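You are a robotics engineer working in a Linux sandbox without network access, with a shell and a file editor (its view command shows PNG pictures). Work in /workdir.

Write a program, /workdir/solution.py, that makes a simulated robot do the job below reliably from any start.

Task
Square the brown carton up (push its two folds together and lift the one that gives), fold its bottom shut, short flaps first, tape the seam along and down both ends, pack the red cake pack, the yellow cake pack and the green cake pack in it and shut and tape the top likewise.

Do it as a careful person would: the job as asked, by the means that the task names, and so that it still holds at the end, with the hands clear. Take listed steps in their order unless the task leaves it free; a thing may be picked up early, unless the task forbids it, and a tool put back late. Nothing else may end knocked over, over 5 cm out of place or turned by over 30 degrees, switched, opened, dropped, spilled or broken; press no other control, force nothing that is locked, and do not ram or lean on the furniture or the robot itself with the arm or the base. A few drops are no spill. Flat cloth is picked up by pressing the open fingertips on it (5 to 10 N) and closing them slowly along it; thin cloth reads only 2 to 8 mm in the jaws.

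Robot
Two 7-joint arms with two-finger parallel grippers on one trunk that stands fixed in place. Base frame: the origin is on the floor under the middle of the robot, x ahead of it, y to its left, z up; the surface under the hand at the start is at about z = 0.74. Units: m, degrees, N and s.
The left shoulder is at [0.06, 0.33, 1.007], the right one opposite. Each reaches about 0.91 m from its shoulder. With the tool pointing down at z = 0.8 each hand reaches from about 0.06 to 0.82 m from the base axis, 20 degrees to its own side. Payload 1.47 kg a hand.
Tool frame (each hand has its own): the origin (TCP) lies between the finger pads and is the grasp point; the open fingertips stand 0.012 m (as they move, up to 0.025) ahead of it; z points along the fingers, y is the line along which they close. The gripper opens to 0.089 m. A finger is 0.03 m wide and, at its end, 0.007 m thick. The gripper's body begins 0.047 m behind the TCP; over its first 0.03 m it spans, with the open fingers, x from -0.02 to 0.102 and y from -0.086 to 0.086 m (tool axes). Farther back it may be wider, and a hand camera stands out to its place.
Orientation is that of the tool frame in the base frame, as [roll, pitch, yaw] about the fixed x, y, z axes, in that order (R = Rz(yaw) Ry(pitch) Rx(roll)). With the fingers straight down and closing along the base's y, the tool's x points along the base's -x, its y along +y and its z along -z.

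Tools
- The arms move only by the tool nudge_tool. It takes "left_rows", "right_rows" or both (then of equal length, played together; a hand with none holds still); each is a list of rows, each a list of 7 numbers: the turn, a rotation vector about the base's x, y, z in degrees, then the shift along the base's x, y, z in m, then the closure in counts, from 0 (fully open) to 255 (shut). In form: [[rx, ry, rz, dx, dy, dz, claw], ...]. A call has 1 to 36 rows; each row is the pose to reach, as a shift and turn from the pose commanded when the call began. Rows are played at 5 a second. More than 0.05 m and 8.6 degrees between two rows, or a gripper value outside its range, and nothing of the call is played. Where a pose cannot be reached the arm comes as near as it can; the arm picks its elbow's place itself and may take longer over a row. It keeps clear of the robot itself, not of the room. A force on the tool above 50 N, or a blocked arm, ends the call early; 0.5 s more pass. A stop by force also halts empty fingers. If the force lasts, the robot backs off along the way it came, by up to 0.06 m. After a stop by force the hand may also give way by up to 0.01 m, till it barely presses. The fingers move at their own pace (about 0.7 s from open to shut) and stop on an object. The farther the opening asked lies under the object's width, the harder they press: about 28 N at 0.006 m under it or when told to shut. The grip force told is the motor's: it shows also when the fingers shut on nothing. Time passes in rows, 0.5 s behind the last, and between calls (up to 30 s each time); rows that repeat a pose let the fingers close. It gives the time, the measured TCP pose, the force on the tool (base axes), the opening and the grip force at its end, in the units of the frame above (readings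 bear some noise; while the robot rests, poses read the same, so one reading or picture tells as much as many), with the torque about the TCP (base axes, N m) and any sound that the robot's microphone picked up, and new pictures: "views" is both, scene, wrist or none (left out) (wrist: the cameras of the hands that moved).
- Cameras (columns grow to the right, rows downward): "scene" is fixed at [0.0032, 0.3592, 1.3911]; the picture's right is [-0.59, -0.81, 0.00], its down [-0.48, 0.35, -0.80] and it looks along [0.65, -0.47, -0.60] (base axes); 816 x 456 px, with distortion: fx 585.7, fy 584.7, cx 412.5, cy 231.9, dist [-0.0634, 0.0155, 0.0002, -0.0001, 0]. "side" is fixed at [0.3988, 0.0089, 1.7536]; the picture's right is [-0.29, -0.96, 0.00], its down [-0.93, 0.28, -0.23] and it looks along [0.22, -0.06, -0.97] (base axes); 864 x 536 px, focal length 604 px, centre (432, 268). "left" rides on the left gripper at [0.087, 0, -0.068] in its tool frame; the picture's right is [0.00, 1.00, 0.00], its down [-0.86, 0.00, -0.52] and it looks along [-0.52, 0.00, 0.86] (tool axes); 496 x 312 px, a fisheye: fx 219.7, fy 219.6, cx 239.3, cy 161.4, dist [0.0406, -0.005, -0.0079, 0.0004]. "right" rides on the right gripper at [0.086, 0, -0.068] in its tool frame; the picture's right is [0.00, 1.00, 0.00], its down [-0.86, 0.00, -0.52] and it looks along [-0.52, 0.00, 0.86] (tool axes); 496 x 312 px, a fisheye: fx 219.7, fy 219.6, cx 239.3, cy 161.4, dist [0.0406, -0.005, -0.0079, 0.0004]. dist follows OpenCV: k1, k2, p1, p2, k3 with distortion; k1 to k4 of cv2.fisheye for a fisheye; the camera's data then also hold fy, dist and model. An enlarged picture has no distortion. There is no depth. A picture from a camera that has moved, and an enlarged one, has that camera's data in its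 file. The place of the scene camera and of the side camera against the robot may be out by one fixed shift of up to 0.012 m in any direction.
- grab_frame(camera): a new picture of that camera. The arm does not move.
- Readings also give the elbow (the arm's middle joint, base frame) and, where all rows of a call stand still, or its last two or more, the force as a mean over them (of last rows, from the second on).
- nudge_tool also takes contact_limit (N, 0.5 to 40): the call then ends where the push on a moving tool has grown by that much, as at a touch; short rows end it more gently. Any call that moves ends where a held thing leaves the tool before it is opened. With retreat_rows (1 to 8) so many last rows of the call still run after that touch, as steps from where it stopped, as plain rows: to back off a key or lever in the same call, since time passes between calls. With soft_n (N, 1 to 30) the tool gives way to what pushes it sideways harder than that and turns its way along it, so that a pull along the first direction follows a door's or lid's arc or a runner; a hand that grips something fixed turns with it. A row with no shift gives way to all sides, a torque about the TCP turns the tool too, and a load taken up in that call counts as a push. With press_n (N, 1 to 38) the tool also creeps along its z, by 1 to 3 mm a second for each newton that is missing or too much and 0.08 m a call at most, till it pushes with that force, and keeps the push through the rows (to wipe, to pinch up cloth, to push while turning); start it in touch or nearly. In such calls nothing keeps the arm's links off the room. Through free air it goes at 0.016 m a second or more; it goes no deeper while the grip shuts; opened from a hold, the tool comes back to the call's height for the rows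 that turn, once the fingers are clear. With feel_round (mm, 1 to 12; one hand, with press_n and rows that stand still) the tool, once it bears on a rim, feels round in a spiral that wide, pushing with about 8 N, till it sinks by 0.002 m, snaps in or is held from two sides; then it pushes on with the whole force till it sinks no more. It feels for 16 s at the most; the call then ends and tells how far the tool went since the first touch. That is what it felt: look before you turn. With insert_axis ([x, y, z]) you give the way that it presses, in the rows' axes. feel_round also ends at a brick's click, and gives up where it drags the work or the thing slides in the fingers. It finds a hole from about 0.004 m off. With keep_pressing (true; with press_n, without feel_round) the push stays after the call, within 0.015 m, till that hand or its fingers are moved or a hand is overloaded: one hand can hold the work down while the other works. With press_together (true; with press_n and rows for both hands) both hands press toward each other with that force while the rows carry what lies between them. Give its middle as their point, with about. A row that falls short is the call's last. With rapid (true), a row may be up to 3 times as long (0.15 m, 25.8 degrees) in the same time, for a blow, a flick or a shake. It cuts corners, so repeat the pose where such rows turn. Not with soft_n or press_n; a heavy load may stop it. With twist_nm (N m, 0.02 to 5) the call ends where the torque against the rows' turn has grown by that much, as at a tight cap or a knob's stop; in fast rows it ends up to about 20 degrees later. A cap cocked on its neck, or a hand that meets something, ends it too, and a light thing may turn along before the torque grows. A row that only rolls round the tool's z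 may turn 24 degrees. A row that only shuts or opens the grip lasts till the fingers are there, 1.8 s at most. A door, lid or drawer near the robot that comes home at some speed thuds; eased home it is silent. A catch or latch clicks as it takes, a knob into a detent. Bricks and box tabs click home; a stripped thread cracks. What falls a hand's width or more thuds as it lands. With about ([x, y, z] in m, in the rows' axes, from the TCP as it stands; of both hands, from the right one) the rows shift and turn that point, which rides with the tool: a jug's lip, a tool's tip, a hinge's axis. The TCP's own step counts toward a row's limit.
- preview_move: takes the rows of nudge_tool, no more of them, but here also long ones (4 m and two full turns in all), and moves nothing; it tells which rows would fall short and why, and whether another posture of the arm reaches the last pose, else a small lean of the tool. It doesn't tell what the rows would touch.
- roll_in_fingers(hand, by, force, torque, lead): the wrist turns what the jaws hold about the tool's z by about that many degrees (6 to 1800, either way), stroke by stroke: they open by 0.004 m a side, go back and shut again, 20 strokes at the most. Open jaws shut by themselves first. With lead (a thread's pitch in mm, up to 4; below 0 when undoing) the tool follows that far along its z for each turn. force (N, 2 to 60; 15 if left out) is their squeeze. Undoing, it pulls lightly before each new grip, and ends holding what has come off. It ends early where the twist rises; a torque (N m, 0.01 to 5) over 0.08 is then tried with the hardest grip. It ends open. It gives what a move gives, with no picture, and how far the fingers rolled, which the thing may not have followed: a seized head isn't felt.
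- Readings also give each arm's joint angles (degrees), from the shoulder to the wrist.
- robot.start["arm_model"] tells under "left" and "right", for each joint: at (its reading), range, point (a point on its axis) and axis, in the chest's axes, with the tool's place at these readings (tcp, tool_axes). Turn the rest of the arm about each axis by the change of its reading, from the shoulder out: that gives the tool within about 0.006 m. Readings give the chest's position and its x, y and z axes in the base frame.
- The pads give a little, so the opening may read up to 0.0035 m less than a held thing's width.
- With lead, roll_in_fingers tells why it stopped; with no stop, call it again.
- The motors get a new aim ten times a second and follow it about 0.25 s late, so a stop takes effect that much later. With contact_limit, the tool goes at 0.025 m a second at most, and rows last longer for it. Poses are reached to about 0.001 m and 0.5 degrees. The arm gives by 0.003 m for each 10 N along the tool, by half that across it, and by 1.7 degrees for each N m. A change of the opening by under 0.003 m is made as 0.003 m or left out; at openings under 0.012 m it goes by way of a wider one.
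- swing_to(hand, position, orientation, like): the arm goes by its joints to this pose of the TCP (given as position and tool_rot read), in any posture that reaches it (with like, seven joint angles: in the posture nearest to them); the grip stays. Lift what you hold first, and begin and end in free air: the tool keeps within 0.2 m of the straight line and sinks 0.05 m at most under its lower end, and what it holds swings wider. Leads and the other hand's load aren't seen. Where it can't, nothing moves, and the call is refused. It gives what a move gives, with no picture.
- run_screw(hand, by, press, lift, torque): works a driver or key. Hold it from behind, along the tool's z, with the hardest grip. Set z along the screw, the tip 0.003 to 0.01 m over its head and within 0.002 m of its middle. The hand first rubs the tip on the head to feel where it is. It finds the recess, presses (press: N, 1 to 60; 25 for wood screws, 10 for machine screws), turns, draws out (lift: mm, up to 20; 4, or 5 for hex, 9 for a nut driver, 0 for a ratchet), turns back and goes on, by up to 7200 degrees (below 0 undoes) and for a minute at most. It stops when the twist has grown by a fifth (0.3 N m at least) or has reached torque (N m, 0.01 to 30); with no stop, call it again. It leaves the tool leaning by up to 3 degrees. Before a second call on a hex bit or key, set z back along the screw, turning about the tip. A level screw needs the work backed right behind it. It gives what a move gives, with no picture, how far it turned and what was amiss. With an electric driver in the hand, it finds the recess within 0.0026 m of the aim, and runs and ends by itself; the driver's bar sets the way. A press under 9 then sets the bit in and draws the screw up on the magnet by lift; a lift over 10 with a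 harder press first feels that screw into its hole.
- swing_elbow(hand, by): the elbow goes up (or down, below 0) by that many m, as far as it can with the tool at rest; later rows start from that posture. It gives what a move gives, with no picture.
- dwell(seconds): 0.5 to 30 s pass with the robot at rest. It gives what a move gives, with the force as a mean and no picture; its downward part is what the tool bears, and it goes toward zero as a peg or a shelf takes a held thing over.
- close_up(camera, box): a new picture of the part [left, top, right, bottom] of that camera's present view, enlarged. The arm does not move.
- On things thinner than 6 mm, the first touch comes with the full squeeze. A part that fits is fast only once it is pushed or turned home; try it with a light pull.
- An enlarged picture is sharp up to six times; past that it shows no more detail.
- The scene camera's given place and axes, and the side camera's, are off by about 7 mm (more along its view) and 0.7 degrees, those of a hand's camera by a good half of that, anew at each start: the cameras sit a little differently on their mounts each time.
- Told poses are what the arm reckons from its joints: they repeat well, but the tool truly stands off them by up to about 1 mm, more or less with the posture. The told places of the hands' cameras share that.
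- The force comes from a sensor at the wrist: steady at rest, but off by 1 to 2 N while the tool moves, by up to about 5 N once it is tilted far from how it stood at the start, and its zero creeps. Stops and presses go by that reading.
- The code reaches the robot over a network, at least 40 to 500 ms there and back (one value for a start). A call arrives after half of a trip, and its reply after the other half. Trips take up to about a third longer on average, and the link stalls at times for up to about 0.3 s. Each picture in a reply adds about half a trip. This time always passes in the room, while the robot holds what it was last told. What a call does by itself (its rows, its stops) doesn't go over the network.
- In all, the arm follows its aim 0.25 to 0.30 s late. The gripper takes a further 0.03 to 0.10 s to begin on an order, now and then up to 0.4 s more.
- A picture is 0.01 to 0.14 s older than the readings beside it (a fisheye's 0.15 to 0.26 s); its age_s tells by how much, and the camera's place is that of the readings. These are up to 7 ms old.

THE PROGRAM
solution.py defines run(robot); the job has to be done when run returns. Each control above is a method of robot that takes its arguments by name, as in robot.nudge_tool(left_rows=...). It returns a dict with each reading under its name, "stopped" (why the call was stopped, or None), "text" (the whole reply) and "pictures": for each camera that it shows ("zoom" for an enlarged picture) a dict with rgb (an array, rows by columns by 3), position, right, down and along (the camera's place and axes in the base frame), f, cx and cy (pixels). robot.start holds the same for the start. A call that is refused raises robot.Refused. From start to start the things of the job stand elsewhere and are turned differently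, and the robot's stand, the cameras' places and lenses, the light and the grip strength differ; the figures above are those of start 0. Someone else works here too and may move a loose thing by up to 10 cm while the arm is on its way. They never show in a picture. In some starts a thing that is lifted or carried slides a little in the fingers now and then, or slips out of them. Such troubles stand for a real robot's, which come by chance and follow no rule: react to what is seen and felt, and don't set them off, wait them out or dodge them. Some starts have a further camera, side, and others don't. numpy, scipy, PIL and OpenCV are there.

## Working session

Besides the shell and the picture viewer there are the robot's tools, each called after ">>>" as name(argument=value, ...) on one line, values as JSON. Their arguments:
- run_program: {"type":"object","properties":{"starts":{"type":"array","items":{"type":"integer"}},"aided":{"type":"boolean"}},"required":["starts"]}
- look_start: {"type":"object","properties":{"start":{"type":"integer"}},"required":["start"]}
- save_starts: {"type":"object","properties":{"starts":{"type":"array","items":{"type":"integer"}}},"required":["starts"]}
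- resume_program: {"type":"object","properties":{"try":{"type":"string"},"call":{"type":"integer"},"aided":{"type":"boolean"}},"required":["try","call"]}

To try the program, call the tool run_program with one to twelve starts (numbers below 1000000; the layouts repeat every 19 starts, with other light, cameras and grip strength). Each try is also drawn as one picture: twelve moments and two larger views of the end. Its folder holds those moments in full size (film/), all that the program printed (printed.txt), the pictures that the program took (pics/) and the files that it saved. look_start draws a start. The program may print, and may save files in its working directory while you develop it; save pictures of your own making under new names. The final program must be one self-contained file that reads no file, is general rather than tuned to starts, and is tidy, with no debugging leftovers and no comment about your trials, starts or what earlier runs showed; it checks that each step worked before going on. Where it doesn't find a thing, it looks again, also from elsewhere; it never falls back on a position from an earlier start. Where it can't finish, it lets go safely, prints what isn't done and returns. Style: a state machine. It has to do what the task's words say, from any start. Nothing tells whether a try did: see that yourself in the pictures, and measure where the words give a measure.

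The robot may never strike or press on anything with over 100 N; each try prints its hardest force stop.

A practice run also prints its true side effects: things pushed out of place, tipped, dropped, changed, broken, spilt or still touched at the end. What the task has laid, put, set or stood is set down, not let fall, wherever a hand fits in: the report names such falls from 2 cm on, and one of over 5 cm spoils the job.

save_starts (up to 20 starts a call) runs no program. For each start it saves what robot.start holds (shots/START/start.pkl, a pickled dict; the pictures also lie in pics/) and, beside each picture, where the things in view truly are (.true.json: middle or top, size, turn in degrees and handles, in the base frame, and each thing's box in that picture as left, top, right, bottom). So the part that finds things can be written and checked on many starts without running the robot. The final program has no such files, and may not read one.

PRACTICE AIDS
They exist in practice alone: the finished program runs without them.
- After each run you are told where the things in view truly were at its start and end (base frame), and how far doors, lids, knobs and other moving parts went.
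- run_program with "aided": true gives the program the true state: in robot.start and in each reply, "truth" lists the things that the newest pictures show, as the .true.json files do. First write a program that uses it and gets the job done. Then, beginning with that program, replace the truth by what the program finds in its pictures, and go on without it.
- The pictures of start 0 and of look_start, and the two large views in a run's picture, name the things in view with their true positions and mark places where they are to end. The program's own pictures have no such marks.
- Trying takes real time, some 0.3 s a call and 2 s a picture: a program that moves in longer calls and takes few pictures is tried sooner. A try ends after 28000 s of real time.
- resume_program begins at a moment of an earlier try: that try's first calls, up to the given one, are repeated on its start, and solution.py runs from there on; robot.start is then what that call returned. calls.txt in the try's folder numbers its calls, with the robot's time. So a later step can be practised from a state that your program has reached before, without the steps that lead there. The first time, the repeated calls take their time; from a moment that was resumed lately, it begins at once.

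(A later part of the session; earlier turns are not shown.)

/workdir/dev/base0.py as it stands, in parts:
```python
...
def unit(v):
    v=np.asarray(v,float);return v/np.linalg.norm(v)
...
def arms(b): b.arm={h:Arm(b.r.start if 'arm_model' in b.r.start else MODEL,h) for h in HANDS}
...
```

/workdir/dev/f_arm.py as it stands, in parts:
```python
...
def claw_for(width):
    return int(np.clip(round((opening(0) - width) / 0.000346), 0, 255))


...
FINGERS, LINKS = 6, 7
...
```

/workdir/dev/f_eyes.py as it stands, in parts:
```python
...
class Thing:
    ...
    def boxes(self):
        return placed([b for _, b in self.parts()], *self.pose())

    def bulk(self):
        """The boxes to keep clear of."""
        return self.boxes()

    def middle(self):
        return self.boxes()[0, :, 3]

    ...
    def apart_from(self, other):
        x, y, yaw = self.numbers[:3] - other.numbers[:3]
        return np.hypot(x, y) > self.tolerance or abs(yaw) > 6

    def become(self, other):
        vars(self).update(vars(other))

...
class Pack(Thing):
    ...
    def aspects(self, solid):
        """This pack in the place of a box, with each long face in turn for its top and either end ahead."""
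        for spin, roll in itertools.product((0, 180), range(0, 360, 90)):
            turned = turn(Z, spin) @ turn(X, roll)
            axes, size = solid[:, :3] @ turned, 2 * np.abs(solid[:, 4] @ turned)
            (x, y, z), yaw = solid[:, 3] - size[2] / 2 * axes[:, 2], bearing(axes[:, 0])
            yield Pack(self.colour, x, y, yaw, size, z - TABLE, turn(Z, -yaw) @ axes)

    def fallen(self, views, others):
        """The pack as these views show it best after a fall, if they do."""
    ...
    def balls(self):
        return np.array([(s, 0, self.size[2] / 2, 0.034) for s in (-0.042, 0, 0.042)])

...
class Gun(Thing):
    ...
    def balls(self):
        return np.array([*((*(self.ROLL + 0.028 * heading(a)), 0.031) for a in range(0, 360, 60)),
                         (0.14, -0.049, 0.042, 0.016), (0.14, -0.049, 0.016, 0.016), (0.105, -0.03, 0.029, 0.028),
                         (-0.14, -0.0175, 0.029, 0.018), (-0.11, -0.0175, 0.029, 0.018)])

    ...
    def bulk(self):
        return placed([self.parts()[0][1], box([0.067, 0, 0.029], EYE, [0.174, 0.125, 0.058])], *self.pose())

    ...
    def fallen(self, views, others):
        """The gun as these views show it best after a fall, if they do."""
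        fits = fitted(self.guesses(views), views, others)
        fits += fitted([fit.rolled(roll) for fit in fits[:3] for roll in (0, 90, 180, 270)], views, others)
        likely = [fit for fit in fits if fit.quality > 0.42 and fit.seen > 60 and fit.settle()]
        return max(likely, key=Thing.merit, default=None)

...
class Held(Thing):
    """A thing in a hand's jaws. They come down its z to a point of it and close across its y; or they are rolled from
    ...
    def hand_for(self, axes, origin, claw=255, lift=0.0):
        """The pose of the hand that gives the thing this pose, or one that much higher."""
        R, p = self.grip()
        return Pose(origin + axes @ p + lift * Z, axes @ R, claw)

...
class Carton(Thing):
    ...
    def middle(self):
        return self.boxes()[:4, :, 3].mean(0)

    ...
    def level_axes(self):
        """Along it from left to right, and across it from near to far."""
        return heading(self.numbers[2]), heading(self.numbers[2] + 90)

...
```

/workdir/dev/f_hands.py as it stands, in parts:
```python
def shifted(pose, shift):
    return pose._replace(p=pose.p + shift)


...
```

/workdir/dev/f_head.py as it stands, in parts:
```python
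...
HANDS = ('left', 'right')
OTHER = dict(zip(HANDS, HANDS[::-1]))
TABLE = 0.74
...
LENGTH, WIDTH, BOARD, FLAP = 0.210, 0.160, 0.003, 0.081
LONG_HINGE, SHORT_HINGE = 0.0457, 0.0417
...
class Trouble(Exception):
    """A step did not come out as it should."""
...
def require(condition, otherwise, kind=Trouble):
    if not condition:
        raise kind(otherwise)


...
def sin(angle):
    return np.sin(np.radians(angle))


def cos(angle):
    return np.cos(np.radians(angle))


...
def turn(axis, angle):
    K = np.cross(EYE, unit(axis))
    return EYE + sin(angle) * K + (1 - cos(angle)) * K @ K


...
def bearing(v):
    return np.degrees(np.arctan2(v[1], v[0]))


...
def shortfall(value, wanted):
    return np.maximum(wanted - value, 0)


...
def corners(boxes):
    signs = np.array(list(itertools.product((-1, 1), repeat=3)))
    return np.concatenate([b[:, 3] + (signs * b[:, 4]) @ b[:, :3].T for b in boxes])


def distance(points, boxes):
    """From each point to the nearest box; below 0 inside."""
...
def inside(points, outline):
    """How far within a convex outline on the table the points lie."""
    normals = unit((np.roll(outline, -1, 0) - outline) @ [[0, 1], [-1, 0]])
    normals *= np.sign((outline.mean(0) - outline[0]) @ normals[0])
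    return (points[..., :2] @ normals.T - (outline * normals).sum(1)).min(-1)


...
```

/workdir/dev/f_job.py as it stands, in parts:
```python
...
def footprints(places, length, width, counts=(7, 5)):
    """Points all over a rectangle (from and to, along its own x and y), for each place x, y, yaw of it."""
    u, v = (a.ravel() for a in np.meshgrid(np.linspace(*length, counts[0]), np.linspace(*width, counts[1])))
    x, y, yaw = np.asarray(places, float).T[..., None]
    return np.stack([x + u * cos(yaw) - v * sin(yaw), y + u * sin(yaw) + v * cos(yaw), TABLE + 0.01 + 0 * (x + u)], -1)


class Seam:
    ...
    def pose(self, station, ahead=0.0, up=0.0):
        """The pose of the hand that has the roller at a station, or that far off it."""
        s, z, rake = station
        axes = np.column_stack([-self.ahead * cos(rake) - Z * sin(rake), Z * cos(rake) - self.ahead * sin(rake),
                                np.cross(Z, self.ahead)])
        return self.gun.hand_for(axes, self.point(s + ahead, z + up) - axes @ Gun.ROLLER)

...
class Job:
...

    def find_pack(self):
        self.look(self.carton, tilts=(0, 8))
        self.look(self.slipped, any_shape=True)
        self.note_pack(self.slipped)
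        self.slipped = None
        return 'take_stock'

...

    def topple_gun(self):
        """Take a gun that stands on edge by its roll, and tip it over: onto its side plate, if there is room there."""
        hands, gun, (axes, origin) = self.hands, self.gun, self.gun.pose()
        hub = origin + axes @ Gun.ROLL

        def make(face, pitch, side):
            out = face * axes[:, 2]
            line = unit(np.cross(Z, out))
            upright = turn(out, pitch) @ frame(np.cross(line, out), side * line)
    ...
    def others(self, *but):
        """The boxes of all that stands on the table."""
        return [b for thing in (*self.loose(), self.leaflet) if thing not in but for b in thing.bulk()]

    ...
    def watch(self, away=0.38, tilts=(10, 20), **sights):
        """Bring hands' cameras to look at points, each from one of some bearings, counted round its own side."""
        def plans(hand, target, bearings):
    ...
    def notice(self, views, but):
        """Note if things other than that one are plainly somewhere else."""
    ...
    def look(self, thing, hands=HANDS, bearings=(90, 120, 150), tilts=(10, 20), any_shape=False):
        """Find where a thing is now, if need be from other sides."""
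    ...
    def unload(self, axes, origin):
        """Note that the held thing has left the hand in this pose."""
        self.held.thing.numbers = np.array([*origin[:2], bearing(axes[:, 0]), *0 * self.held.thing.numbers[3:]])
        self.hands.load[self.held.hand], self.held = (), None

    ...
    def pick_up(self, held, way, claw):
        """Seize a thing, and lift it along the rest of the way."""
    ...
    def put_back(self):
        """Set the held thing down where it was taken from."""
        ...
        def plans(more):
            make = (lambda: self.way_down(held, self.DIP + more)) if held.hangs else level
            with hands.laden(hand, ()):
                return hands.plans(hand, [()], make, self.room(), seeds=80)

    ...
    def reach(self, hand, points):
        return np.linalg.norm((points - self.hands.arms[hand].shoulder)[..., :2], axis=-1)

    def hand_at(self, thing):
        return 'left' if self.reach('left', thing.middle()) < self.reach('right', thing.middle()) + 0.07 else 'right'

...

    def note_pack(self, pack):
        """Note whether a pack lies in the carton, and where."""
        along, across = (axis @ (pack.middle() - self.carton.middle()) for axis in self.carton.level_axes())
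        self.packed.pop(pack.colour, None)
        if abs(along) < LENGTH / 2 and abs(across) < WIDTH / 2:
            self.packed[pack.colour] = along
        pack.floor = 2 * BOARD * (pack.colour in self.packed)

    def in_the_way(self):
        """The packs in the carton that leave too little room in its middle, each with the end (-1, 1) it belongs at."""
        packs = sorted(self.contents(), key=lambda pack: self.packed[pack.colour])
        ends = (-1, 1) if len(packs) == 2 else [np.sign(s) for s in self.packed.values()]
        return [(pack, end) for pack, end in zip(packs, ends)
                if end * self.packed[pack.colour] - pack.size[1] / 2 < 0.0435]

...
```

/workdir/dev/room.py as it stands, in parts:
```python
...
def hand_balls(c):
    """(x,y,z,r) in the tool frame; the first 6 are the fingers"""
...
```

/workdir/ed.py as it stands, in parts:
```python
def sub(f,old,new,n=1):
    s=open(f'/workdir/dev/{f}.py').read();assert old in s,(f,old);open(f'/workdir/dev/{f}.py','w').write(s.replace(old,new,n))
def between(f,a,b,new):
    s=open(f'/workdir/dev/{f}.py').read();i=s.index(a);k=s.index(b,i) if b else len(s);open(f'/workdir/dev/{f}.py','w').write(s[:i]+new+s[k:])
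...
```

```bash
cd /workdir && cat dev/f_arm.py && cat dev/f_dbg.py && cat dev/x_pack.py && cat dev/k0.py dev/k2.py && cat dev/drylib.py | head -150
```

```text
# ---------------------------------------------------------------------------------------------- arms

def opening(claw):
    return max(0.0888 - 0.000346 * claw, 0.0)


def claw_for(width):
    return int(np.clip(round((opening(0) - width) / 0.000346), 0, 255))


def fingertip(claw):
    """How far the fingertips stand ahead of the TCP."""
    return np.interp(claw, [0, 95, 140], [0.012, 0.022, 0.0245])


def hand_balls(claw):
    """Balls (x, y, z, radius) that stand for a hand, in its tool frame; the first FINGERS of them are the fingers."""
    half, tip = opening(claw) / 2, fingertip(claw)
    wide = np.interp(half, [0, 0.028, 0.044], [0.036, 0.061, 0.07])
    back = np.interp(half, [0, 0.028, 0.044], [0.052, 0.057, 0.068])
    paired = [(-0.007, half + 0.003, tip - 0.008, 0.008), (0.007, half + 0.003, tip - 0.008, 0.008),
              (0, half + 0.002, tip - 0.035, 0.015), (0, wide, -back, 0.018), (0, (half + wide) / 2, -0.035, 0.015),
              (0, 0.031, -0.068, 0.022), (0, 0.024, -0.098, 0.029), (0, 0.018, -0.13, 0.035)]
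    single = [(0, 0, -0.068, 0.022), (0, 0, -0.17, 0.043), (0, 0, -0.21, 0.043), (0, 0, -0.25, 0.043),
              (-0.034, 0, -0.1, 0.025), (0.087, 0, -0.068, 0.023), (0.058, 0, -0.105, 0.018)]
    return np.array([(x, s * y, z, r) for x, y, z, r in paired for s in (-1, 1)] + single)


def ball_gap(balls, others):
    """From each ball to the nearest of the others."""
    least = np.ones(balls.shape[:-1])
    centres = np.ascontiguousarray(balls[..., :3])
    squares = np.einsum('...i,...i', centres, centres)
    for other in others:
        apart = np.sqrt(np.abs(squares - centres @ (2 * other[:3]) + other[:3] @ other[:3]))
        least = np.minimum(least, apart - other[3])
    return least - balls[..., 3]


FINGERS, LINKS = 6, 7


class Arm:
    """The kinematics of one arm, for many postures at once."""

    def __init__(self, start, hand):
        model = start['arm_model'][hand]
        chest, origin = np.array(start['chest axes']).T, np.array(start['chest position'])
        self.at, (self.low, self.high) = np.array(model['at']), np.array(model['range'], float).T
        self.points, self.axes = np.array(model['point']) @ chest.T + origin, unit(np.array(model['axis']) @ chest.T)
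        self.tcp = chest @ model['tcp'] + origin
        self.tool = Rotation.from_matrix(chest @ np.array(model['tool_axes']).T).as_matrix()
        self.crosses = np.array([np.cross(EYE, a) for a in self.axes])
        self.shoulder, self.high[5] = self.points[1], min(self.high[5], 163)
        q = np.random.default_rng(0).uniform(self.low, self.high, (8000, 7))
        joints = self.forward(q)[2]
        self.seeds = q[(joints[:, 3, 2] > 1.1) & (joints[:, 3, 0] > 0) & (joints[:, 5, 0] > 0.15) & (q[:, 3] > 60)]

    def forward(self, q):
        """The TCP, the tool's axes, and the joints' places and axes."""
        q = np.radians(np.atleast_2d(q) - self.at)[:, :, None, None]
        R, shift, joints, axes = np.tile(EYE, (len(q), 1, 1)), 0, [], []
        for i, K in enumerate(self.crosses):
            joints.append(R @ self.points[i] + shift)
            axes.append(R @ self.axes[i])
            R = R @ (EYE + np.sin(q[:, i]) * K + (1 - np.cos(q[:, i])) * (K @ K))
            shift = joints[-1] - R @ self.points[i]
        return R @ self.tcp + shift, R @ self.tool, np.stack(joints, 1), np.stack(axes, 1)

    def solve(self, p, R, q, steps=30):
        """Postures near to q for these poses, and by how much they miss them."""
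        q, low, high = np.array(np.atleast_2d(q), float), self.low + 3, self.high - 3
        for left in range(steps, -1, -1):
            tcp, tool, joints, axes = self.forward(q)
            miss = np.hstack([p - tcp, 0.25 * Rotation.from_matrix(R @ tool.transpose(0, 2, 1)).as_rotvec()])
            error = np.linalg.norm(miss, axis=1)
            if left == 0 or error.max() < 2e-4:
                return q, error
            moves = np.concatenate([np.cross(axes, tcp[:, None] - joints), 0.25 * axes], 2)
            for _ in range(2):
                damped = moves.transpose(0, 2, 1) @ moves + (1e-5 + 0.05 * error ** 2)[:, None, None] * np.eye(6)
                step = (moves @ np.linalg.solve(damped, miss[..., None]))[..., 0]
                moves = moves * ~(((q <= low) & (step < 0)) | ((q >= high) & (step > 0)))[..., None]
            q = np.clip(q + np.degrees(step / np.maximum(2 * np.abs(step).max(1, keepdims=True), 1)), low, high)

    def balls(self, q, claw, load=()):
        """Balls for the hand, for what it holds, and for the arm (the wrist last but two, the elbow last)."""
        tcp, tool, joints, _ = self.forward(q)
        own = np.array([*hand_balls(claw), *load])
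        elbow, wrist = joints[:, 3], joints[:, 5]
        links = [((wrist + tcp - 0.247 * tool[:, :, 2]) / 2, 0.05), (0.75 * wrist + 0.25 * elbow, 0.052),
                 ((wrist + elbow) / 2, 0.055), (0.25 * wrist + 0.75 * elbow, 0.065), (wrist, 0.062),
                 ((elbow + self.shoulder) / 2, 0.075), (elbow, 0.09)]
        centres = np.concatenate([tcp[:, None] + own[:, :3] @ tool.transpose(0, 2, 1),
                                  np.stack([c for c, _ in links], 1)], 1)
        return np.dstack([centres, np.tile([*own[:, 3], *(r for _, r in links)], (len(tcp), 1))])

    def off_trunk(self, balls):
        """How far the hand and the forearm keep from the two shoulders."""
        return ball_gap(balls[:, :-2], np.array([[*self.shoulder * [1, side, 1], 0.14] for side in (-1, 1)])).min(1)

    def ease(self, q, balls):
        """How far the joints are from their stops, and the arm from being stretched or cramped; 1 is ample."""
        wrist, elbow = balls[:, -3, :3], balls[:, -1, :3]
        stops = np.min([*(q - self.low).T, *(self.high - q).T, np.abs(q[:, 5]) + 5], axis=0) - 3
        stretch = np.min([0.649 - np.linalg.norm(wrist - self.shoulder, axis=1), self.off_trunk(balls),
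                          elbow[:, 0] + 0.04, elbow[:, 2] - 1.04], axis=0)
        return stops / 20, stretch / 0.04


# ======== practice shim
import sys, builtins, pickle, base64, zlib, time, traceback
np.set_printoptions(precision=3, suppress=True, linewidth=200)
_log = open('log.txt', 'w', buffering=1)
_dump = open('dump.pkl', 'wb')
def print(*a): builtins.print(*a, file=_log)
def plain(o):
    if isinstance(o, (Thing, Camera)): return ('@', type(o).__name__, {k: plain(v) for k, v in o.__dict__.items() if k not in ('marks', 'kinds')})
    if isinstance(o, Pose): return ('@', 'Pose', tuple(o))
    if type(o) is dict: return {k: plain(v) for k, v in o.items()}
    if type(o) is list: return [plain(v) for v in o]
    return o
def unplain(o):
    if type(o) is tuple and len(o) == 3 and isinstance(o[0], str) and o[0] == '@':
        if o[1] == 'Pose': return Pose(*o[2])
        c = globals()[o[1]]; x = c.__new__(c); d = unplain(o[2]); x.__dict__.update(d)
        if isinstance(x, Held) and 'side' not in d: x.side, x.rolled, x.hangs, x.width = 1, EYE, False, 2 * x.thing.parts()[0][1][1, 4]
        if isinstance(x, Held) and len(d['numbers']) == 3: d['numbers'] = np.array([*d['numbers'], 0])
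        if isinstance(x, Gun):
            if len(d['numbers']) == 3: d['numbers'] = np.array([*d['numbers'], 0, 0, 0])
            Gun.__init__(x, *d['numbers'][:3]); x.__dict__.update(d)
        elif isinstance(x, Thing): Thing.__init__(x, *d['numbers']); x.__dict__.update(d)
        if isinstance(x, Held): x.marks = x.thing.marks; x.heel = d.get('heel', 0)
        if isinstance(x, Pack): x.outline = np.outer(x.size[:2], (-0.5, 0.5)); x.tilt = d.get('tilt', EYE)
        return x
    if type(o) is dict: return {k: unplain(v) for k, v in o.items()}
    if type(o) is list: return [unplain(v) for v in o]
    return o
def true_carton(T):
    T = {n.replace('brown carton ', ''): t for n, t in T.items() if 'carton' in n and 'leaf' not in n}
    ang = lambda n: np.radians(T[n]['now'])
    th = [ang(n) for n in ('left wall', 'right wall') if n in T] + [np.pi - ang(n) for n in ('back wall',) if n in T]
    if not th: return ''
    th = th[0]; d = .08 * np.array([np.cos(th), 0, np.sin(th)])
    M = {'brown carton': -d - .0015 * Z, 'back wall': d + .0015 * Z, 'left wall': -.1065 * X, 'right wall': .1065 * X}
    for w, c, n, hy in (('front', M['brown carton'], Z, .0457), ('back', M['back wall'], -Z, .0457), ('left', M['left wall'], np.cross(Y, d / .08), .0417), ('right', M['right wall'], -np.cross(Y, d / .08), .0417)):
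        for e, s in (('bottom', -1), ('top', 1)):
            k = f'{w} {e} flap'
            if k in T: M[k] = c + s * hy * Y + .0407 * (s * Y * np.cos(ang(k)) + n * np.sin(ang(k)))
    ks = [k for k in M if k in T]
    if len(ks) < 3: return ''
    A = np.array([M[k] for k in ks]); B = np.array([T[k]['centre'] for k in ks])
    R = Rotation.align_vectors(B - B.mean(0), A - A.mean(0))[0].as_matrix(); C = B.mean(0) - R @ A.mean(0)
    O = C - R @ (d * X)
    return 'C%s O%s yaw %.1f up %s tilt %.1f th %.1f ' % (C, O[:2], bearing(R[:, 0]), R[2].round(0), np.degrees(np.arccos(min(1, np.abs(R[2]).max()))), np.degrees(th)) + ' '.join(''.join(x[0] for x in n.split()[:2]) + '=%.0f' % T[n]['now'] for n in sorted(T) if 'flap' in n and abs(T[n]['now']) > .5)
class Spy:
    def __init__(s, robot, n): s.r, s.n, s.start, s.Refused, s.truth, s.t = robot, n, dict(robot.start), robot.Refused, {}, 0
    def __getattr__(s, name):
        def call(**k):
            try: r = getattr(s.r, name)(**k)
            except s.Refused as e:
                print(f'      refused {name} {k.get("hand")}: {str(e)[:150]}'); raise
            s.n += 1; s.t = r.get('time_s', s.t)
            s.truth.update({t['name']: t for t in r.get('truth') or []})
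            extra = ' '.join(f'{a}={str(v)[:160]}' for a, v in r.items() if v and (a in ('stopped', 'heard') or 'reach' in a))
            if name == 'nudge_tool' or extra:
                print(f'      [{s.n}] {name[:5]} t={s.t:.0f}', *(f"{h[0].upper()}{np.array(r[h + '_position'])} F{np.round(r[h + '_force'], 1)} w{r[h + '_width']:.4f} g{r[h + '_finger_force']:.0f}" for h in HANDS if h + '_rows' in k or k.get('hand') == h), extra)
            if name == 'grab_frame': s.pic[k['camera']] = s.n
            return r
        return call
    pic = {}
class Halt(BaseException): pass
def tell(t): return f'{getattr(t, "colour", type(t).__name__)}{t.numbers.round(4) if len(t.numbers) < 4 else t.numbers[:2].round(4)}{"" if len(t.numbers) < 4 else t.numbers[2:].round(3 if isinstance(t, Gun) else 1)} q{t.quality:.2f}/{t.seen}'
def snapshot(job):
    return plain({k: v for k, v in job.__dict__.items() if k != 'hands' and not callable(v)}), plain({k: getattr(job.hands, k) for k in ('aim', 'load')})
def run(robot):
    snap = pickle.loads(zlib.decompress(base64.b64decode(SNAP))) if 'SNAP' in globals() else None
    spy = Spy(robot, snap['n'] if snap else 0)
    if snap: spy.start.update(snap['model'])
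    model = {k: spy.start[k] for k in ('arm_model', 'chest axes', 'chest position')}
    job = Job(spy); stops = dict(globals().get('STOP', {}))
    if snap:
        job.__dict__.update(unplain(snap['job'][0])); job.hands.__dict__.update(unplain(snap['job'][1]))
        job.hands.table = job.table
        same = {t.name: t for t in (job.carton, job.gun, *job.packs)}
        if job.held: job.held.thing = same[job.held.thing.name]
        if job.slipped: job.slipped = same[job.slipped.name]
    def put(**k): pickle.dump(k, _dump); _dump.flush()
    def state(name):
        f = getattr(job, name)
        def g():
            print(f'== {name} call {spy.n} t={spy.t:.0f} cpu={time.process_time():.0f}')
            put(kind='state', state=name, n=spy.n, model=model, job=snapshot(job), joints={h: job.hands.joints(h) for h in HANDS})
            if name in stops:
                stops[name] -= 1
                if stops[name] < 0: raise Halt
            try: return f()
            except (Trouble, robot.Refused): raise
            except Exception:
                print('BUG', traceback.format_exc()[-1500:]); raise
        setattr(job, name, g)
    for name in STATES: state(name)
    views, sight, plan, pair, feel = job.views, job.sight, job.hands.plan, job.hands.pair, job.feel
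    def v(*h):
        spy.truth = {}; V = views(*h)
        put(kind='views', n={x: spy.pic[x] for x in h}, balls=np.vstack([job.hands.balls(x) for x in HANDS]), job=snapshot(job), truth=spy.truth, pictures={x: {k: a for k, a in w.picture.items() if k != 'rgb'} for x, w in zip(h, V)})
        if spy.truth: print('   true', [spy.pic[x] for x in h], true_carton(spy.truth), *(f"{n.split()[0]}{t['centre']}{t['yaw']:.0f}" + (f"/{t['tilt']}" if t.get('tilt') else '') for n, t in spy.truth.items() if 'pack' in n or 'gun' in n))
        return V
    def u(V, thing, *a, **k):
        r = sight(V, thing, *a, **k)
        if thing is job.carton or r.found() or sys._getframe(1).f_code.co_name != 'notice': print('   fit', tell(r))
        return r
    def fl():
        feel(); print('   feel', job.held.numbers.round(4), f'q{job.held.quality:.2f}/{job.held.seen}')
    job.feel = fl
    shown = job.tape_shown
    def ts(V):
        r = shown(V); print('taped', r.astype(int)); return r
    job.tape_shown = ts
    fetch = job.fetch_gun
    def fg():
        print('   fallen', tell(job.gun)); return fetch()
    job.fetch_gun = fg
    if 'EXTRA' in globals(): EXTRA(job, spy)
    def show(h, w):
        if len(w.poses) > 1: print('    plan', h, w.option, w.margins.round(1), w.postures[0].round(0))
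    def p(h, *a, **k):
        w = plan(h, *a, **k); show(h, w); return w
    def pr(*a):
        c = pair(*a)
        for h in c: show(h, c[h])
        return c
    swing = job.hands.swing
    def sw(h, q, *a, **k):
        H = job.hands; q0 = H.joints(h); t0 = spy.t; B = H.arms[h].balls(np.linspace(q0, q, 30), H.aim[h].claw, H.load[h])
        gaps = (distance(B[..., :3], job.room()) - B[..., 3]).min(), ball_gap(B, H.balls(OTHER[h])).min()
        try: swing(h, q, *a, **k)
        finally:
            off = np.abs(H.joints(h) - q).max()
            if off > 3 or min(gaps) < .015 or 'SWINGS' in globals(): print(f'      [{spy.n}] swing {h} {q0.round(0)} -> {q.round(0)} {spy.t - t0:.1f}s gaps {gaps[0]:.3f} {gaps[1]:.3f}', f'GOT {H.joints(h).round(0)}' * int(off > 3))
    job.hands.swing = sw
    job.views, job.sight, job.hands.plan, job.hands.pair = v, u, p, pr
    try: job.run(*([snap['state']] if snap else []))
    except Halt: pass
    except Exception: print(traceback.format_exc()[-1500:])
    print(f'== end call {spy.n} t={spy.t:.0f} cpu={time.process_time():.0f}', *map(tell, [*job.loose(), job.leaflet]), *(c.numbers for c in job.cameras.values()), dict(job.count))
    put(kind='state', state='end', n=spy.n, model=model, job=snapshot(job))
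STATES = 'survey make_room bring_carton square true_up turn_over fold_short fold_long take_gun tape return_gun check_tape spread_flaps check_packs push_pack pack recover take_stock straighten find_gun topple_gun fetch_gun slide_gun find_pack'.split()

# ---- practice only: let the packs (and the gun at the second strip) go at random points of their ways
def EXTRA(job, spy):
    H = job.hands; rng = np.random.default_rng(int(abs(sum(spy.start['left_position'])) * 1e4) + globals().get('SALT', 0))
    travel0, drops, now, unlucky = H.travel, collections.Counter(), [None], PACKS[rng.integers(3)]
    def guard(name):
        f = getattr(job, name)
        def g():
            now[0] = name; return f()
        setattr(job, name, g)
    for name in STATES: guard(name)
    def travel(hand, way, avoid):
        held, spans = job.held, ()
        if held and hand == held.hand and len(H.load[hand]):
            key = held.thing.name, now[0]
            if now[0] == 'pack': spans = [(0.2, 0.7), (0.7, 1)][:1 + (held.thing.colour == unlucky)]
            elif job.ends_taped and now[0] == 'tape': spans = [(0.8, 1)]
            elif job.ends_taped and now[0] == 'return_gun': spans = [(0.4, 0.7)]
            spans = spans[drops[key]:]
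        if spans:
            drops[key] += 1; claw = H.aim[hand].claw
            route = H.lowered(hand, H.route(hand, H.joints(hand), way.postures[0], avoid), avoid)
            L = np.r_[0, np.abs(np.diff(route, axis=0)).max(1).cumsum()]; f = rng.uniform(*spans[0]); s = f * L[-1]
            for q in route[1:][L[1:] < s]: H.swing(hand, q)
            H.swing(hand, np.array([np.interp(s, L, route[:, j]) for j in range(7)]))
            print('DROP', held.thing.name, 'at', round(f, 2), H.aim[hand].p)
            with H.laden(hand, ()):
                H.grip(hand, 30); H.wait(1.5); H.grip(hand, claw)
            raise Trouble('let go')
        return travel0(hand, way, avoid)
    H.travel = travel
"""library: the pack drops of a stress run, with their views"""
exec(open('/workdir/dev/vw.py').read())
def drops(R):
    out=[]
    for d in sorted(glob.glob(f'/workdir/runs/{R}_start*')):
        cur=None
        for x in shots(os.path.basename(d)):
            if x['state']=='find_pack':
                if cur is None: cur=dict(run=os.path.basename(d),shots=[],truth=None,colour=x['job'][0]['slipped'][2]['colour'],n=min(x['n'].values()));out.append(cur)
                cur['shots'].append(x);cur['truth']=x['truth'].get(cur['colour']+' cake pack',cur['truth'])
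            else: cur=None
    return out
def crop(v,p,half=55,scale=2,im=None):
    u=np.rint(v.pixels(np.array(p))).astype(int);im=v.rgb.astype(np.uint8) if im is None else im
    im=cv2.copyMakeBorder(im,300,300,300,300,cv2.BORDER_CONSTANT);u=np.clip(u,-200,[690,500])+300
    return cv2.resize(im[u[1]-half:u[1]+half,u[0]-half:u[0]+half],None,fx=scale,fy=scale,interpolation=cv2.INTER_CUBIC)
"""k2.py RUN [nviews] : fit the fallen packs of a stress run and compare with the truth"""
exec(open('/workdir/dev/k0.py').read())
N=int(sys.argv[2]) if len(sys.argv)>2 else 4;_f=fitted;errs=[]
for c in drops(sys.argv[1]):
    t=c['truth'];V=[v for x in c['shots'][:N] for v in opened(x)[1]][:N];J=opened(c['shots'][1])[0]
    pack=J['slipped'];others=[b for th in (J['carton'],*J['packs'],J['gun'],J['leaflet']) if th.name!=pack.name for b in th.bulk()]
    F=[]
    def fitted(*a):
        r=_f(*a);F.extend(r);return r
    t0=time.time();b=pack.fallen(V,others)
    s=f"{c['run'][9:]} {c['n']} {c['colour'][0]} z{t['centre'][2]:.3f}"
    if not b: print(s,'none',max((round(f.quality,2),int(f.seen)) for f in F));continue
    m=b.middle();f=min(F,key=lambda f:np.linalg.norm(f.middle()-m));B=b.boxes()[0];A=B[:,:3]
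    tilt=np.degrees(np.arccos(min(1,abs(A[2,B[:,4].argmin()]))));tt=min(t['tilt'],180-t['tilt']);e=(m-t['centre'])*1000;errs.append([*np.abs(e),abs(tilt-tt)])
    if np.abs(e).max()>4 or abs(tilt-tt)>6 or f.quality<.65:
        print(s,f.kind,'q%.2f/%d'%(f.quality,f.seen),'err',e.round().astype(int),'tilt %d/%d'%(tilt,tt),'yaw %d'%wrap(bearing(A[:,0])-t['yaw'],180),'%.1fs'%(time.time()-t0))
print(len(errs),np.median(errs,0))
import pickle,sys,time,traceback
for f in ('f_head','f_eyes','f_arm','f_hands','f_job'): exec(compile(open(f'/workdir/dev/{f}.py').read(),f,'exec'))
exec(open('/workdir/dev/explain.py').read())
np.set_printoptions(precision=2,suppress=True,linewidth=170)
V='-v' in sys.argv;X_='-x' in sys.argv;UNTIL=([a[2:] for a in sys.argv if a.startswith('-u')]+['done'])[0]
class Fake:
    class Refused(Exception): pass
    def __init__(s,i):
        s.start=pickle.load(open(f'/workdir/shots/{i}/start.pkl','rb'));s.arms={h:Arm(s.start,h) for h in HANDS}
        s.q={h:np.array(s.start[h+'_joint angles']) for h in HANDS};s.t=0;s.err=0
    def reply(s):
        r={'stopped':None}
        for h in HANDS:
            (p,),(R,),_,_=s.arms[h].forward(s.q[h])
            r.update({h+'_position':p,h+'_tool_rot':Rotation.from_matrix(R).as_euler('xyz',degrees=True),h+'_joint angles':s.q[h],h+'_force':[0,0,0],h+'_width':.05,h+'_finger_force':0})
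        return r
    def dwell(s,seconds): s.t+=seconds;return s.reply()
    def swing_to(s,hand,position,like,orientation): s.t+=1.5+np.abs(s.q[hand]-like).max()/90;s.q[hand]=np.array(like);return s.reply()
    def nudge_tool(s,contact_limit=None,**k):
        for n,rows in k.items():
            h=n[:-5];(p,),(R,),_,_=s.arms[h].forward(s.q[h])
            if contact_limit: rows=rows[:max(1,len(rows)*11//20)]
            for r in rows[2::3]+rows[-1:]:
                (s.q[h],),(e,)=s.arms[h].solve(p+r[3:6],Rotation.from_rotvec(r[:3],degrees=True).as_matrix()@R,s.q[h],10);s.err=max(s.err,e)
        s.t+=len(rows)/5+.6;r=s.reply()
        if contact_limit: r['stopped']='row %d force as was asked'%len(rows)
        return r
def require(c,m,k=Trouble):
    if not c and k is NoWay: raise k(m)
Hands.press=lambda s,h,d,f,z,*a:0.004
_move=Hands.move
def move(s,speed,touch=None,**w):
    caller=sys._getframe(1).f_code.co_name
    return _move(s,speed,None if caller in ("drag","put_back") else touch,**w)
Hands.move=move
Job.views=lambda s,*h:[]
def sight(s,views,t,*a):
    t.quality,t.seen=1,99;return t
Job.sight=sight;Job.confirm=lambda s,*a:None;Job.feel=lambda s:setattr(s.held,'tool',s.hands.pose(s.held.hand));Job.gripping=lambda s:True;View.shows_tape=None
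def check_tape(s):
    s.ends_taped=1+s.carton.other_end_shut;return 'done' if s.carton.other_end_shut else 'turn_over'
Job.check_tape=check_tape
_expect=Job.expect
Job.expect=lambda s,f,g:_expect(s,[-30 if a==-24 else a for a in f],g)
_plans=Hands.plans;_plan=Hands.plan;_pair=Hands.pair;notes=[];last={}
def plans(s,hand,options,make,*a,**k):
    tag=f'{hand[0]}:{getattr(make,"func",make).__qualname__.replace("Job.","").replace(".<locals>","")}';options=list(options);last[hand]=tag
    W=_plans(s,hand,options,make,*a,**k)
    if not W or W[0].margins.min()<.25:
        notes.append(tag+(' %s%.1f'%('cjre'[W[0].margins.argmin()],W[0].margins.min()) if W else ' NONE'))
        if X_: print('    ',tag);explain(s,hand,options,make,*a,**k,top=1 if W else 3)
    return W
def show(h,w):
    if V and 'watch' not in last[h]: print('    ',last[h],w.option,w.margins,w.postures[0].round(0))
def plan(s,hand,*a,**k):
    w=_plan(s,hand,*a,**k);show(hand,w);return w
def pair(a,b):
    c=_pair(a,b);g=ball_gap(np.vstack(c['left'].balls),np.vstack(c['right'].balls)).min()
    for h in c: show(h,c[h])
    m=min(g/.03,*(w.margins.min() for w in c.values()))
    if V: print('     gap %.3f'%g)
    if m<.25: notes.append('pair %s %.1f'%(last['left'],m))
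    return c
Hands.plans=plans;Hands.plan=plan;Hands.pair=staticmethod(pair)
_swing=Hands.swing
L=pickle.load(open('/workdir/v/layouts.pkl','rb'))
def setup(i):
    r=Fake(i);j=Job(r);W,table=L[i];j.table=table.reshape(-1,2).astype(float);notes.clear();j.hands.table=j.table
    for t,v in zip([j.carton,*j.packs,j.gun,j.leaflet],W.values()): t.numbers[:len(v)]=v
    return r,j
def swing(s,h,q,*a):
    q0=s.joints(h);d=np.abs(q-q0).max()
    if '-s' in sys.argv: print('        swing',h,q0.round(0),q.round(0),'%.0f'%d)
    s.robot.swung=getattr(s.robot,'swung',0)+d;_swing(s,h,q,*a)
Hands.swing=swing
_d=open('/workdir/dev/f_dbg.py').read();exec(_d[_d.index('def plain'):_d.index('class Spy')]);exec(_d[_d.index('def tell'):_d.index('def snapshot')])
sys.path.insert(0,'/workdir');from go import load
def snap(run,n,state=None):
    d=[x for x in load(run) if x['kind']=='state' and x['n']==n and state in (None,x['state'])][-1]
    r=Fake(0);r.start.update(d['model']);r.arms={h:Arm(r.start,h) for h in HANDS};j=Job(r)
    j.__dict__.update(unplain(d['job'][0]));j.hands.__dict__.update(unplain(d['job'][1]));j.hands.table=j.table
    same={t.name:t for t in (j.carton,j.gun,*j.packs)}
    if j.held: j.held.thing=same[j.held.thing.name]
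    if j.slipped: j.slipped=same[j.slipped.name]
    for h in HANDS:
        if 'joints' in d: r.q[h]=d['joints'][h]
        else: r.q[h]=j.hands.plan(h,[()],lambda:[j.hands.aim[h]],[j.SLAB],seeds=80).postures[0]
    j.hands.reading=r.reply();notes.clear()
    return r,j,d['state']
```

```bash
cd /workdir && cat ed.py && cat dev/vw.py && python3 - <<'EOF'
from ed import *
between('f_job','    def find_pack(self):','    def topple_gun(self):','''    def seek(self, thing, first, tilts, views=()):
        """Look from several sides how a thing lies after a fall. Tell whether it lies elsewhere than was thought."""
        views, enough = list(views), len(views) + 3
        rounds = (first, 0.6, 0.42), (OTHER[first], 0.6, 0.45), (first, 0.45, 0.5)
        sides = (50, 80), (110, 130), (165, 195), (-70, -100), (0, 25)
        for (hand, farthest, away), bearings in itertools.product(rounds, sides):
            inward = unit((self.hands.arms[hand].shoulder - thing.middle()) * [1, 1, 0])
            target = thing.middle() + inward * shortfall(farthest, self.reach(hand, thing.middle()))
            with contextlib.suppress(NoWay):
                self.watch(away, tilts, **{hand: (target, bearings)})
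                views += self.views(hand)
                if len(views) >= enough and (sighting := thing.fallen(views, self.others(thing))):
                    elsewhere = sighting.apart_from(thing)
                    thing.become(sighting)
                    self.notice(views, thing)
                    return elsewhere
        raise Trouble(f'the {thing.name} is not to be seen')

    def find_pack(self):
        """A fallen pack may stay as it is if it lies flat on the table, or else if it lies low and cannot be had."""
        pack = self.slipped
        self.seek(pack, self.hand_at(pack), (-8, 0, 8), self.look(self.carton, tilts=(0, 8)))
        height = corners(pack.boxes())[:, 2].max() - TABLE
        if (height < pack.size[2] + 0.012 and self.place_in_carton(pack) is None
                or height < 2 * SHORT_HINGE and self.count['fetches', pack.colour] >= 3):
            pack.lay(*pack.numbers)
            self.note_pack(pack)
            self.slipped = None
            return 'take_stock'
        return 'fetch_pack'

    def fetch_pack(self):
        """Take a fallen pack by any two of its long faces, and lay it on a free place near to where it came from."""
        hands, pack = self.hands, self.slipped
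        self.count['fetches', pack.colour] += 1
        room, near = self.room(pack, self.carton, *self.packs), [self.SLAB, *self.others(pack)]
        rise = corners(self.carton.bulk())[:, 2].max() + 0.04 - corners(pack.boxes())[:, 2].min()

        def take(held):
            grip = held.hand_for(*held.thing.pose(), claw_for(held.width + 0.016))
            return [*(shifted(grip, -back * grip.R[:, 2]) for back in (0.16, 0.04, 0)), shifted(grip, rise * Z)]

        def finger_room(held):
            (p, R, claw), balls = take(held)[2], hand_balls(claw_for(held.width + 0.016))[:FINGERS]
            return (distance(p + balls[:, :3] @ R.T, near) - balls[:, 3]).min()

        def lay(held, x, y, yaw):
            return [held.hand_for(turn(Z, yaw), [x, y, TABLE], 0, z) for z in (0.045, 0)]

        choices = []
        for hand in HANDS:
            grips = [Held(aspect, hand, [s - 0.013 * sin(pitch), 0, aspect.size[2] - 0.016 + 0.013 * cos(pitch)], pitch)
                     for aspect in pack.aspects(pack.boxes()[0])
                     for pitch, s in itertools.product((-15, 0, 18, 35, 50, 60), (0, -0.035, 0.035))]
            options = [(held,) for held in grips if take(held)[0].R[2, 2] < -0.55 and finger_room(held) > -0.006]
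            for way in hands.plans(hand, options, take, room, [near] * 4)[:12] if options else ():
                held, = way.option
                lays = hands.plans(hand, self.free_places(pack, hand), functools.partial(lay, held), self.room(pack))
                choices += [(way.score + down.score + 200 * min(finger_room(held), 0.005), way, down)
                            for down in lays[:1]]
        require(choices, f'no hand has a clear way to the fallen {pack.name}', NoWay)
        _, way, down = max(choices, key=lambda choice: choice[0])
        (held,), (x, y, yaw) = way.option, down.option
        pack.become(held.thing)
        held.thing, self.home = pack, (turn(Z, yaw), np.array([x, y, TABLE]))
        self.pick_up(held, way, claw_for(held.width - 0.004))
        self.put_back()
        self.slipped = None
        return 'take_stock'

    def free_places(self, pack, hand):
        """For each of several yaws, a free place for a pack in a hand's reach, near to where it was taken from."""
        grid = np.array(list(itertools.product(np.arange(0.3, 0.75, 0.02), np.arange(-0.55, 0.55, 0.02))))
        for yaw in range(0, 360, 30):
            body = footprints(np.insert(grid, 2, yaw, axis=1), *pack.outline)
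            cost = (np.linalg.norm(grid - self.home[1][:2], axis=1) + 10 * shortfall(0.52, self.reach(hand, body.mean(1)))
                    + 20 * shortfall(inside(body, self.table).min(1), 0.03)
                    + 20 * shortfall(distance(body, self.others(pack)).min(1), 0.06))
            yield (*grid[cost.argmin()], yaw)

    def find_gun(self):
        """See how the gun lies after a fall, and whether it is back in its place."""
        gun = self.gun
        self.count['misses'] = 0 if self.seek(gun, 'right', (0, 15, 30)) else self.count['misses'] + 1
        (axes, origin), (home_axes, home) = gun.pose(), self.home
        if np.linalg.norm(origin - home) < 0.022 and Rotation.from_matrix(axes.T @ home_axes).magnitude() < 0.25:
            gun.lay(*gun.numbers[:3])
            self.slipped, self.count['misses'] = None, 0
            return 'take_stock'
        if self.count['misses'] % 3 == 2:
            return 'slide_gun'
        return 'topple_gun' if abs(axes[2, 2]) < abs(axes[2, 1]) else 'fetch_gun'

''')
sub('f_job',"        self.held.thing.numbers = np.array([*origin[:2], bearing(axes[:, 0]), *0 * self.held.thing.numbers[3:]])\n","        self.held.thing.lay(*origin[:2], bearing(axes[:, 0]))\n")
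between('f_job','    def note_pack(self, pack):','    def in_the_way(self):','''    def place_in_carton(self, pack):
        """How far to the right of the carton's middle a pack lies, if it lies in the carton."""
        along, across = (axis @ (pack.middle() - self.carton.middle()) for axis in self.carton.level_axes())
        return along if abs(along) < LENGTH / 2 and abs(across) < WIDTH / 2 else None

    def note_pack(self, pack):
        self.packed.pop(pack.colour, None)
        if (place := self.place_in_carton(pack)) is not None:
            self.packed[pack.colour] = place
        pack.floor = 2 * BOARD * (pack.colour in self.packed)

''')
EOF
grep -n "def topple_gun\|def in_the_way\|def find_gun\|def find_pack" dev/f_job.py
```

```text
def sub(f,old,new,n=1):
    s=open(f'/workdir/dev/{f}.py').read();assert old in s,(f,old);open(f'/workdir/dev/{f}.py','w').write(s.replace(old,new,n))
def between(f,a,b,new):
    s=open(f'/workdir/dev/{f}.py').read();i=s.index(a);k=s.index(b,i) if b else len(s);open(f'/workdir/dev/{f}.py','w').write(s[:i]+new+s[k:])
def rs(f,old,new):
    """whitespace-insensitive replace"""
    import re
    p=f'/workdir/dev/{f}.py'; s=open(p).read()
    m=list(re.finditer(r'\s+'.join(map(re.escape,old.split())),s)); assert len(m)==1,(f,old,len(m))
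    open(p,'w').write(s[:m[0].start()]+new+s[m[0].end():])
"""offline access to the views of a run: V(run) -> list of dicts with .views (View objects), job state"""
import pickle,sys,time,json,glob,os
for f in ('f_head','f_eyes','f_arm','f_hands','f_job'): exec(compile(open(f'/workdir/dev/{f}.py').read(),f,'exec'))
_d=open('/workdir/dev/f_dbg.py').read();exec(_d[_d.index('def plain'):_d.index('class Spy')]);exec(_d[_d.index('def tell'):_d.index('def snapshot')])
sys.path.insert(0,'/workdir');from go import load
np.set_printoptions(precision=3,suppress=True,linewidth=170)
_p=open('/workdir/dev/p0.py').read();exec(_p[_p.index('def draw'):])
def shots(run):
    d=glob.glob(f'/workdir/runs/{run}*')[0];files=[f for f in sorted(glob.glob(d+'/pics/*.png'),key=lambda f:int(os.path.basename(f).split('_')[0])) if not os.path.basename(f).startswith('000')]
    out=[];state=None;files=files[-sum(len(x['pictures']) for x in load(run) if x['kind']=='views'):]
    for x in load(run):
        if x['kind']=='state': state=x['state'];continue
        x['state']=state;x['files']={h:files.pop(0) for h in x['pictures']};out.append(x)
    return out
def opened(x):
    J=unplain(x['job'][0]);V=[View({**p,'rgb':cv2.imread(x['files'][h])[...,::-1].copy()},J['cameras'][h],x['balls']) for h,p in x['pictures'].items()]
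    return J,V
def at(run,n): return opened([x for x in shots(run) if n in x['n'].values()][0])
147:    def find_pack(self):
209:    def find_gun(self):
222:    def topple_gun(self):
1119:    def in_the_way(self):
```

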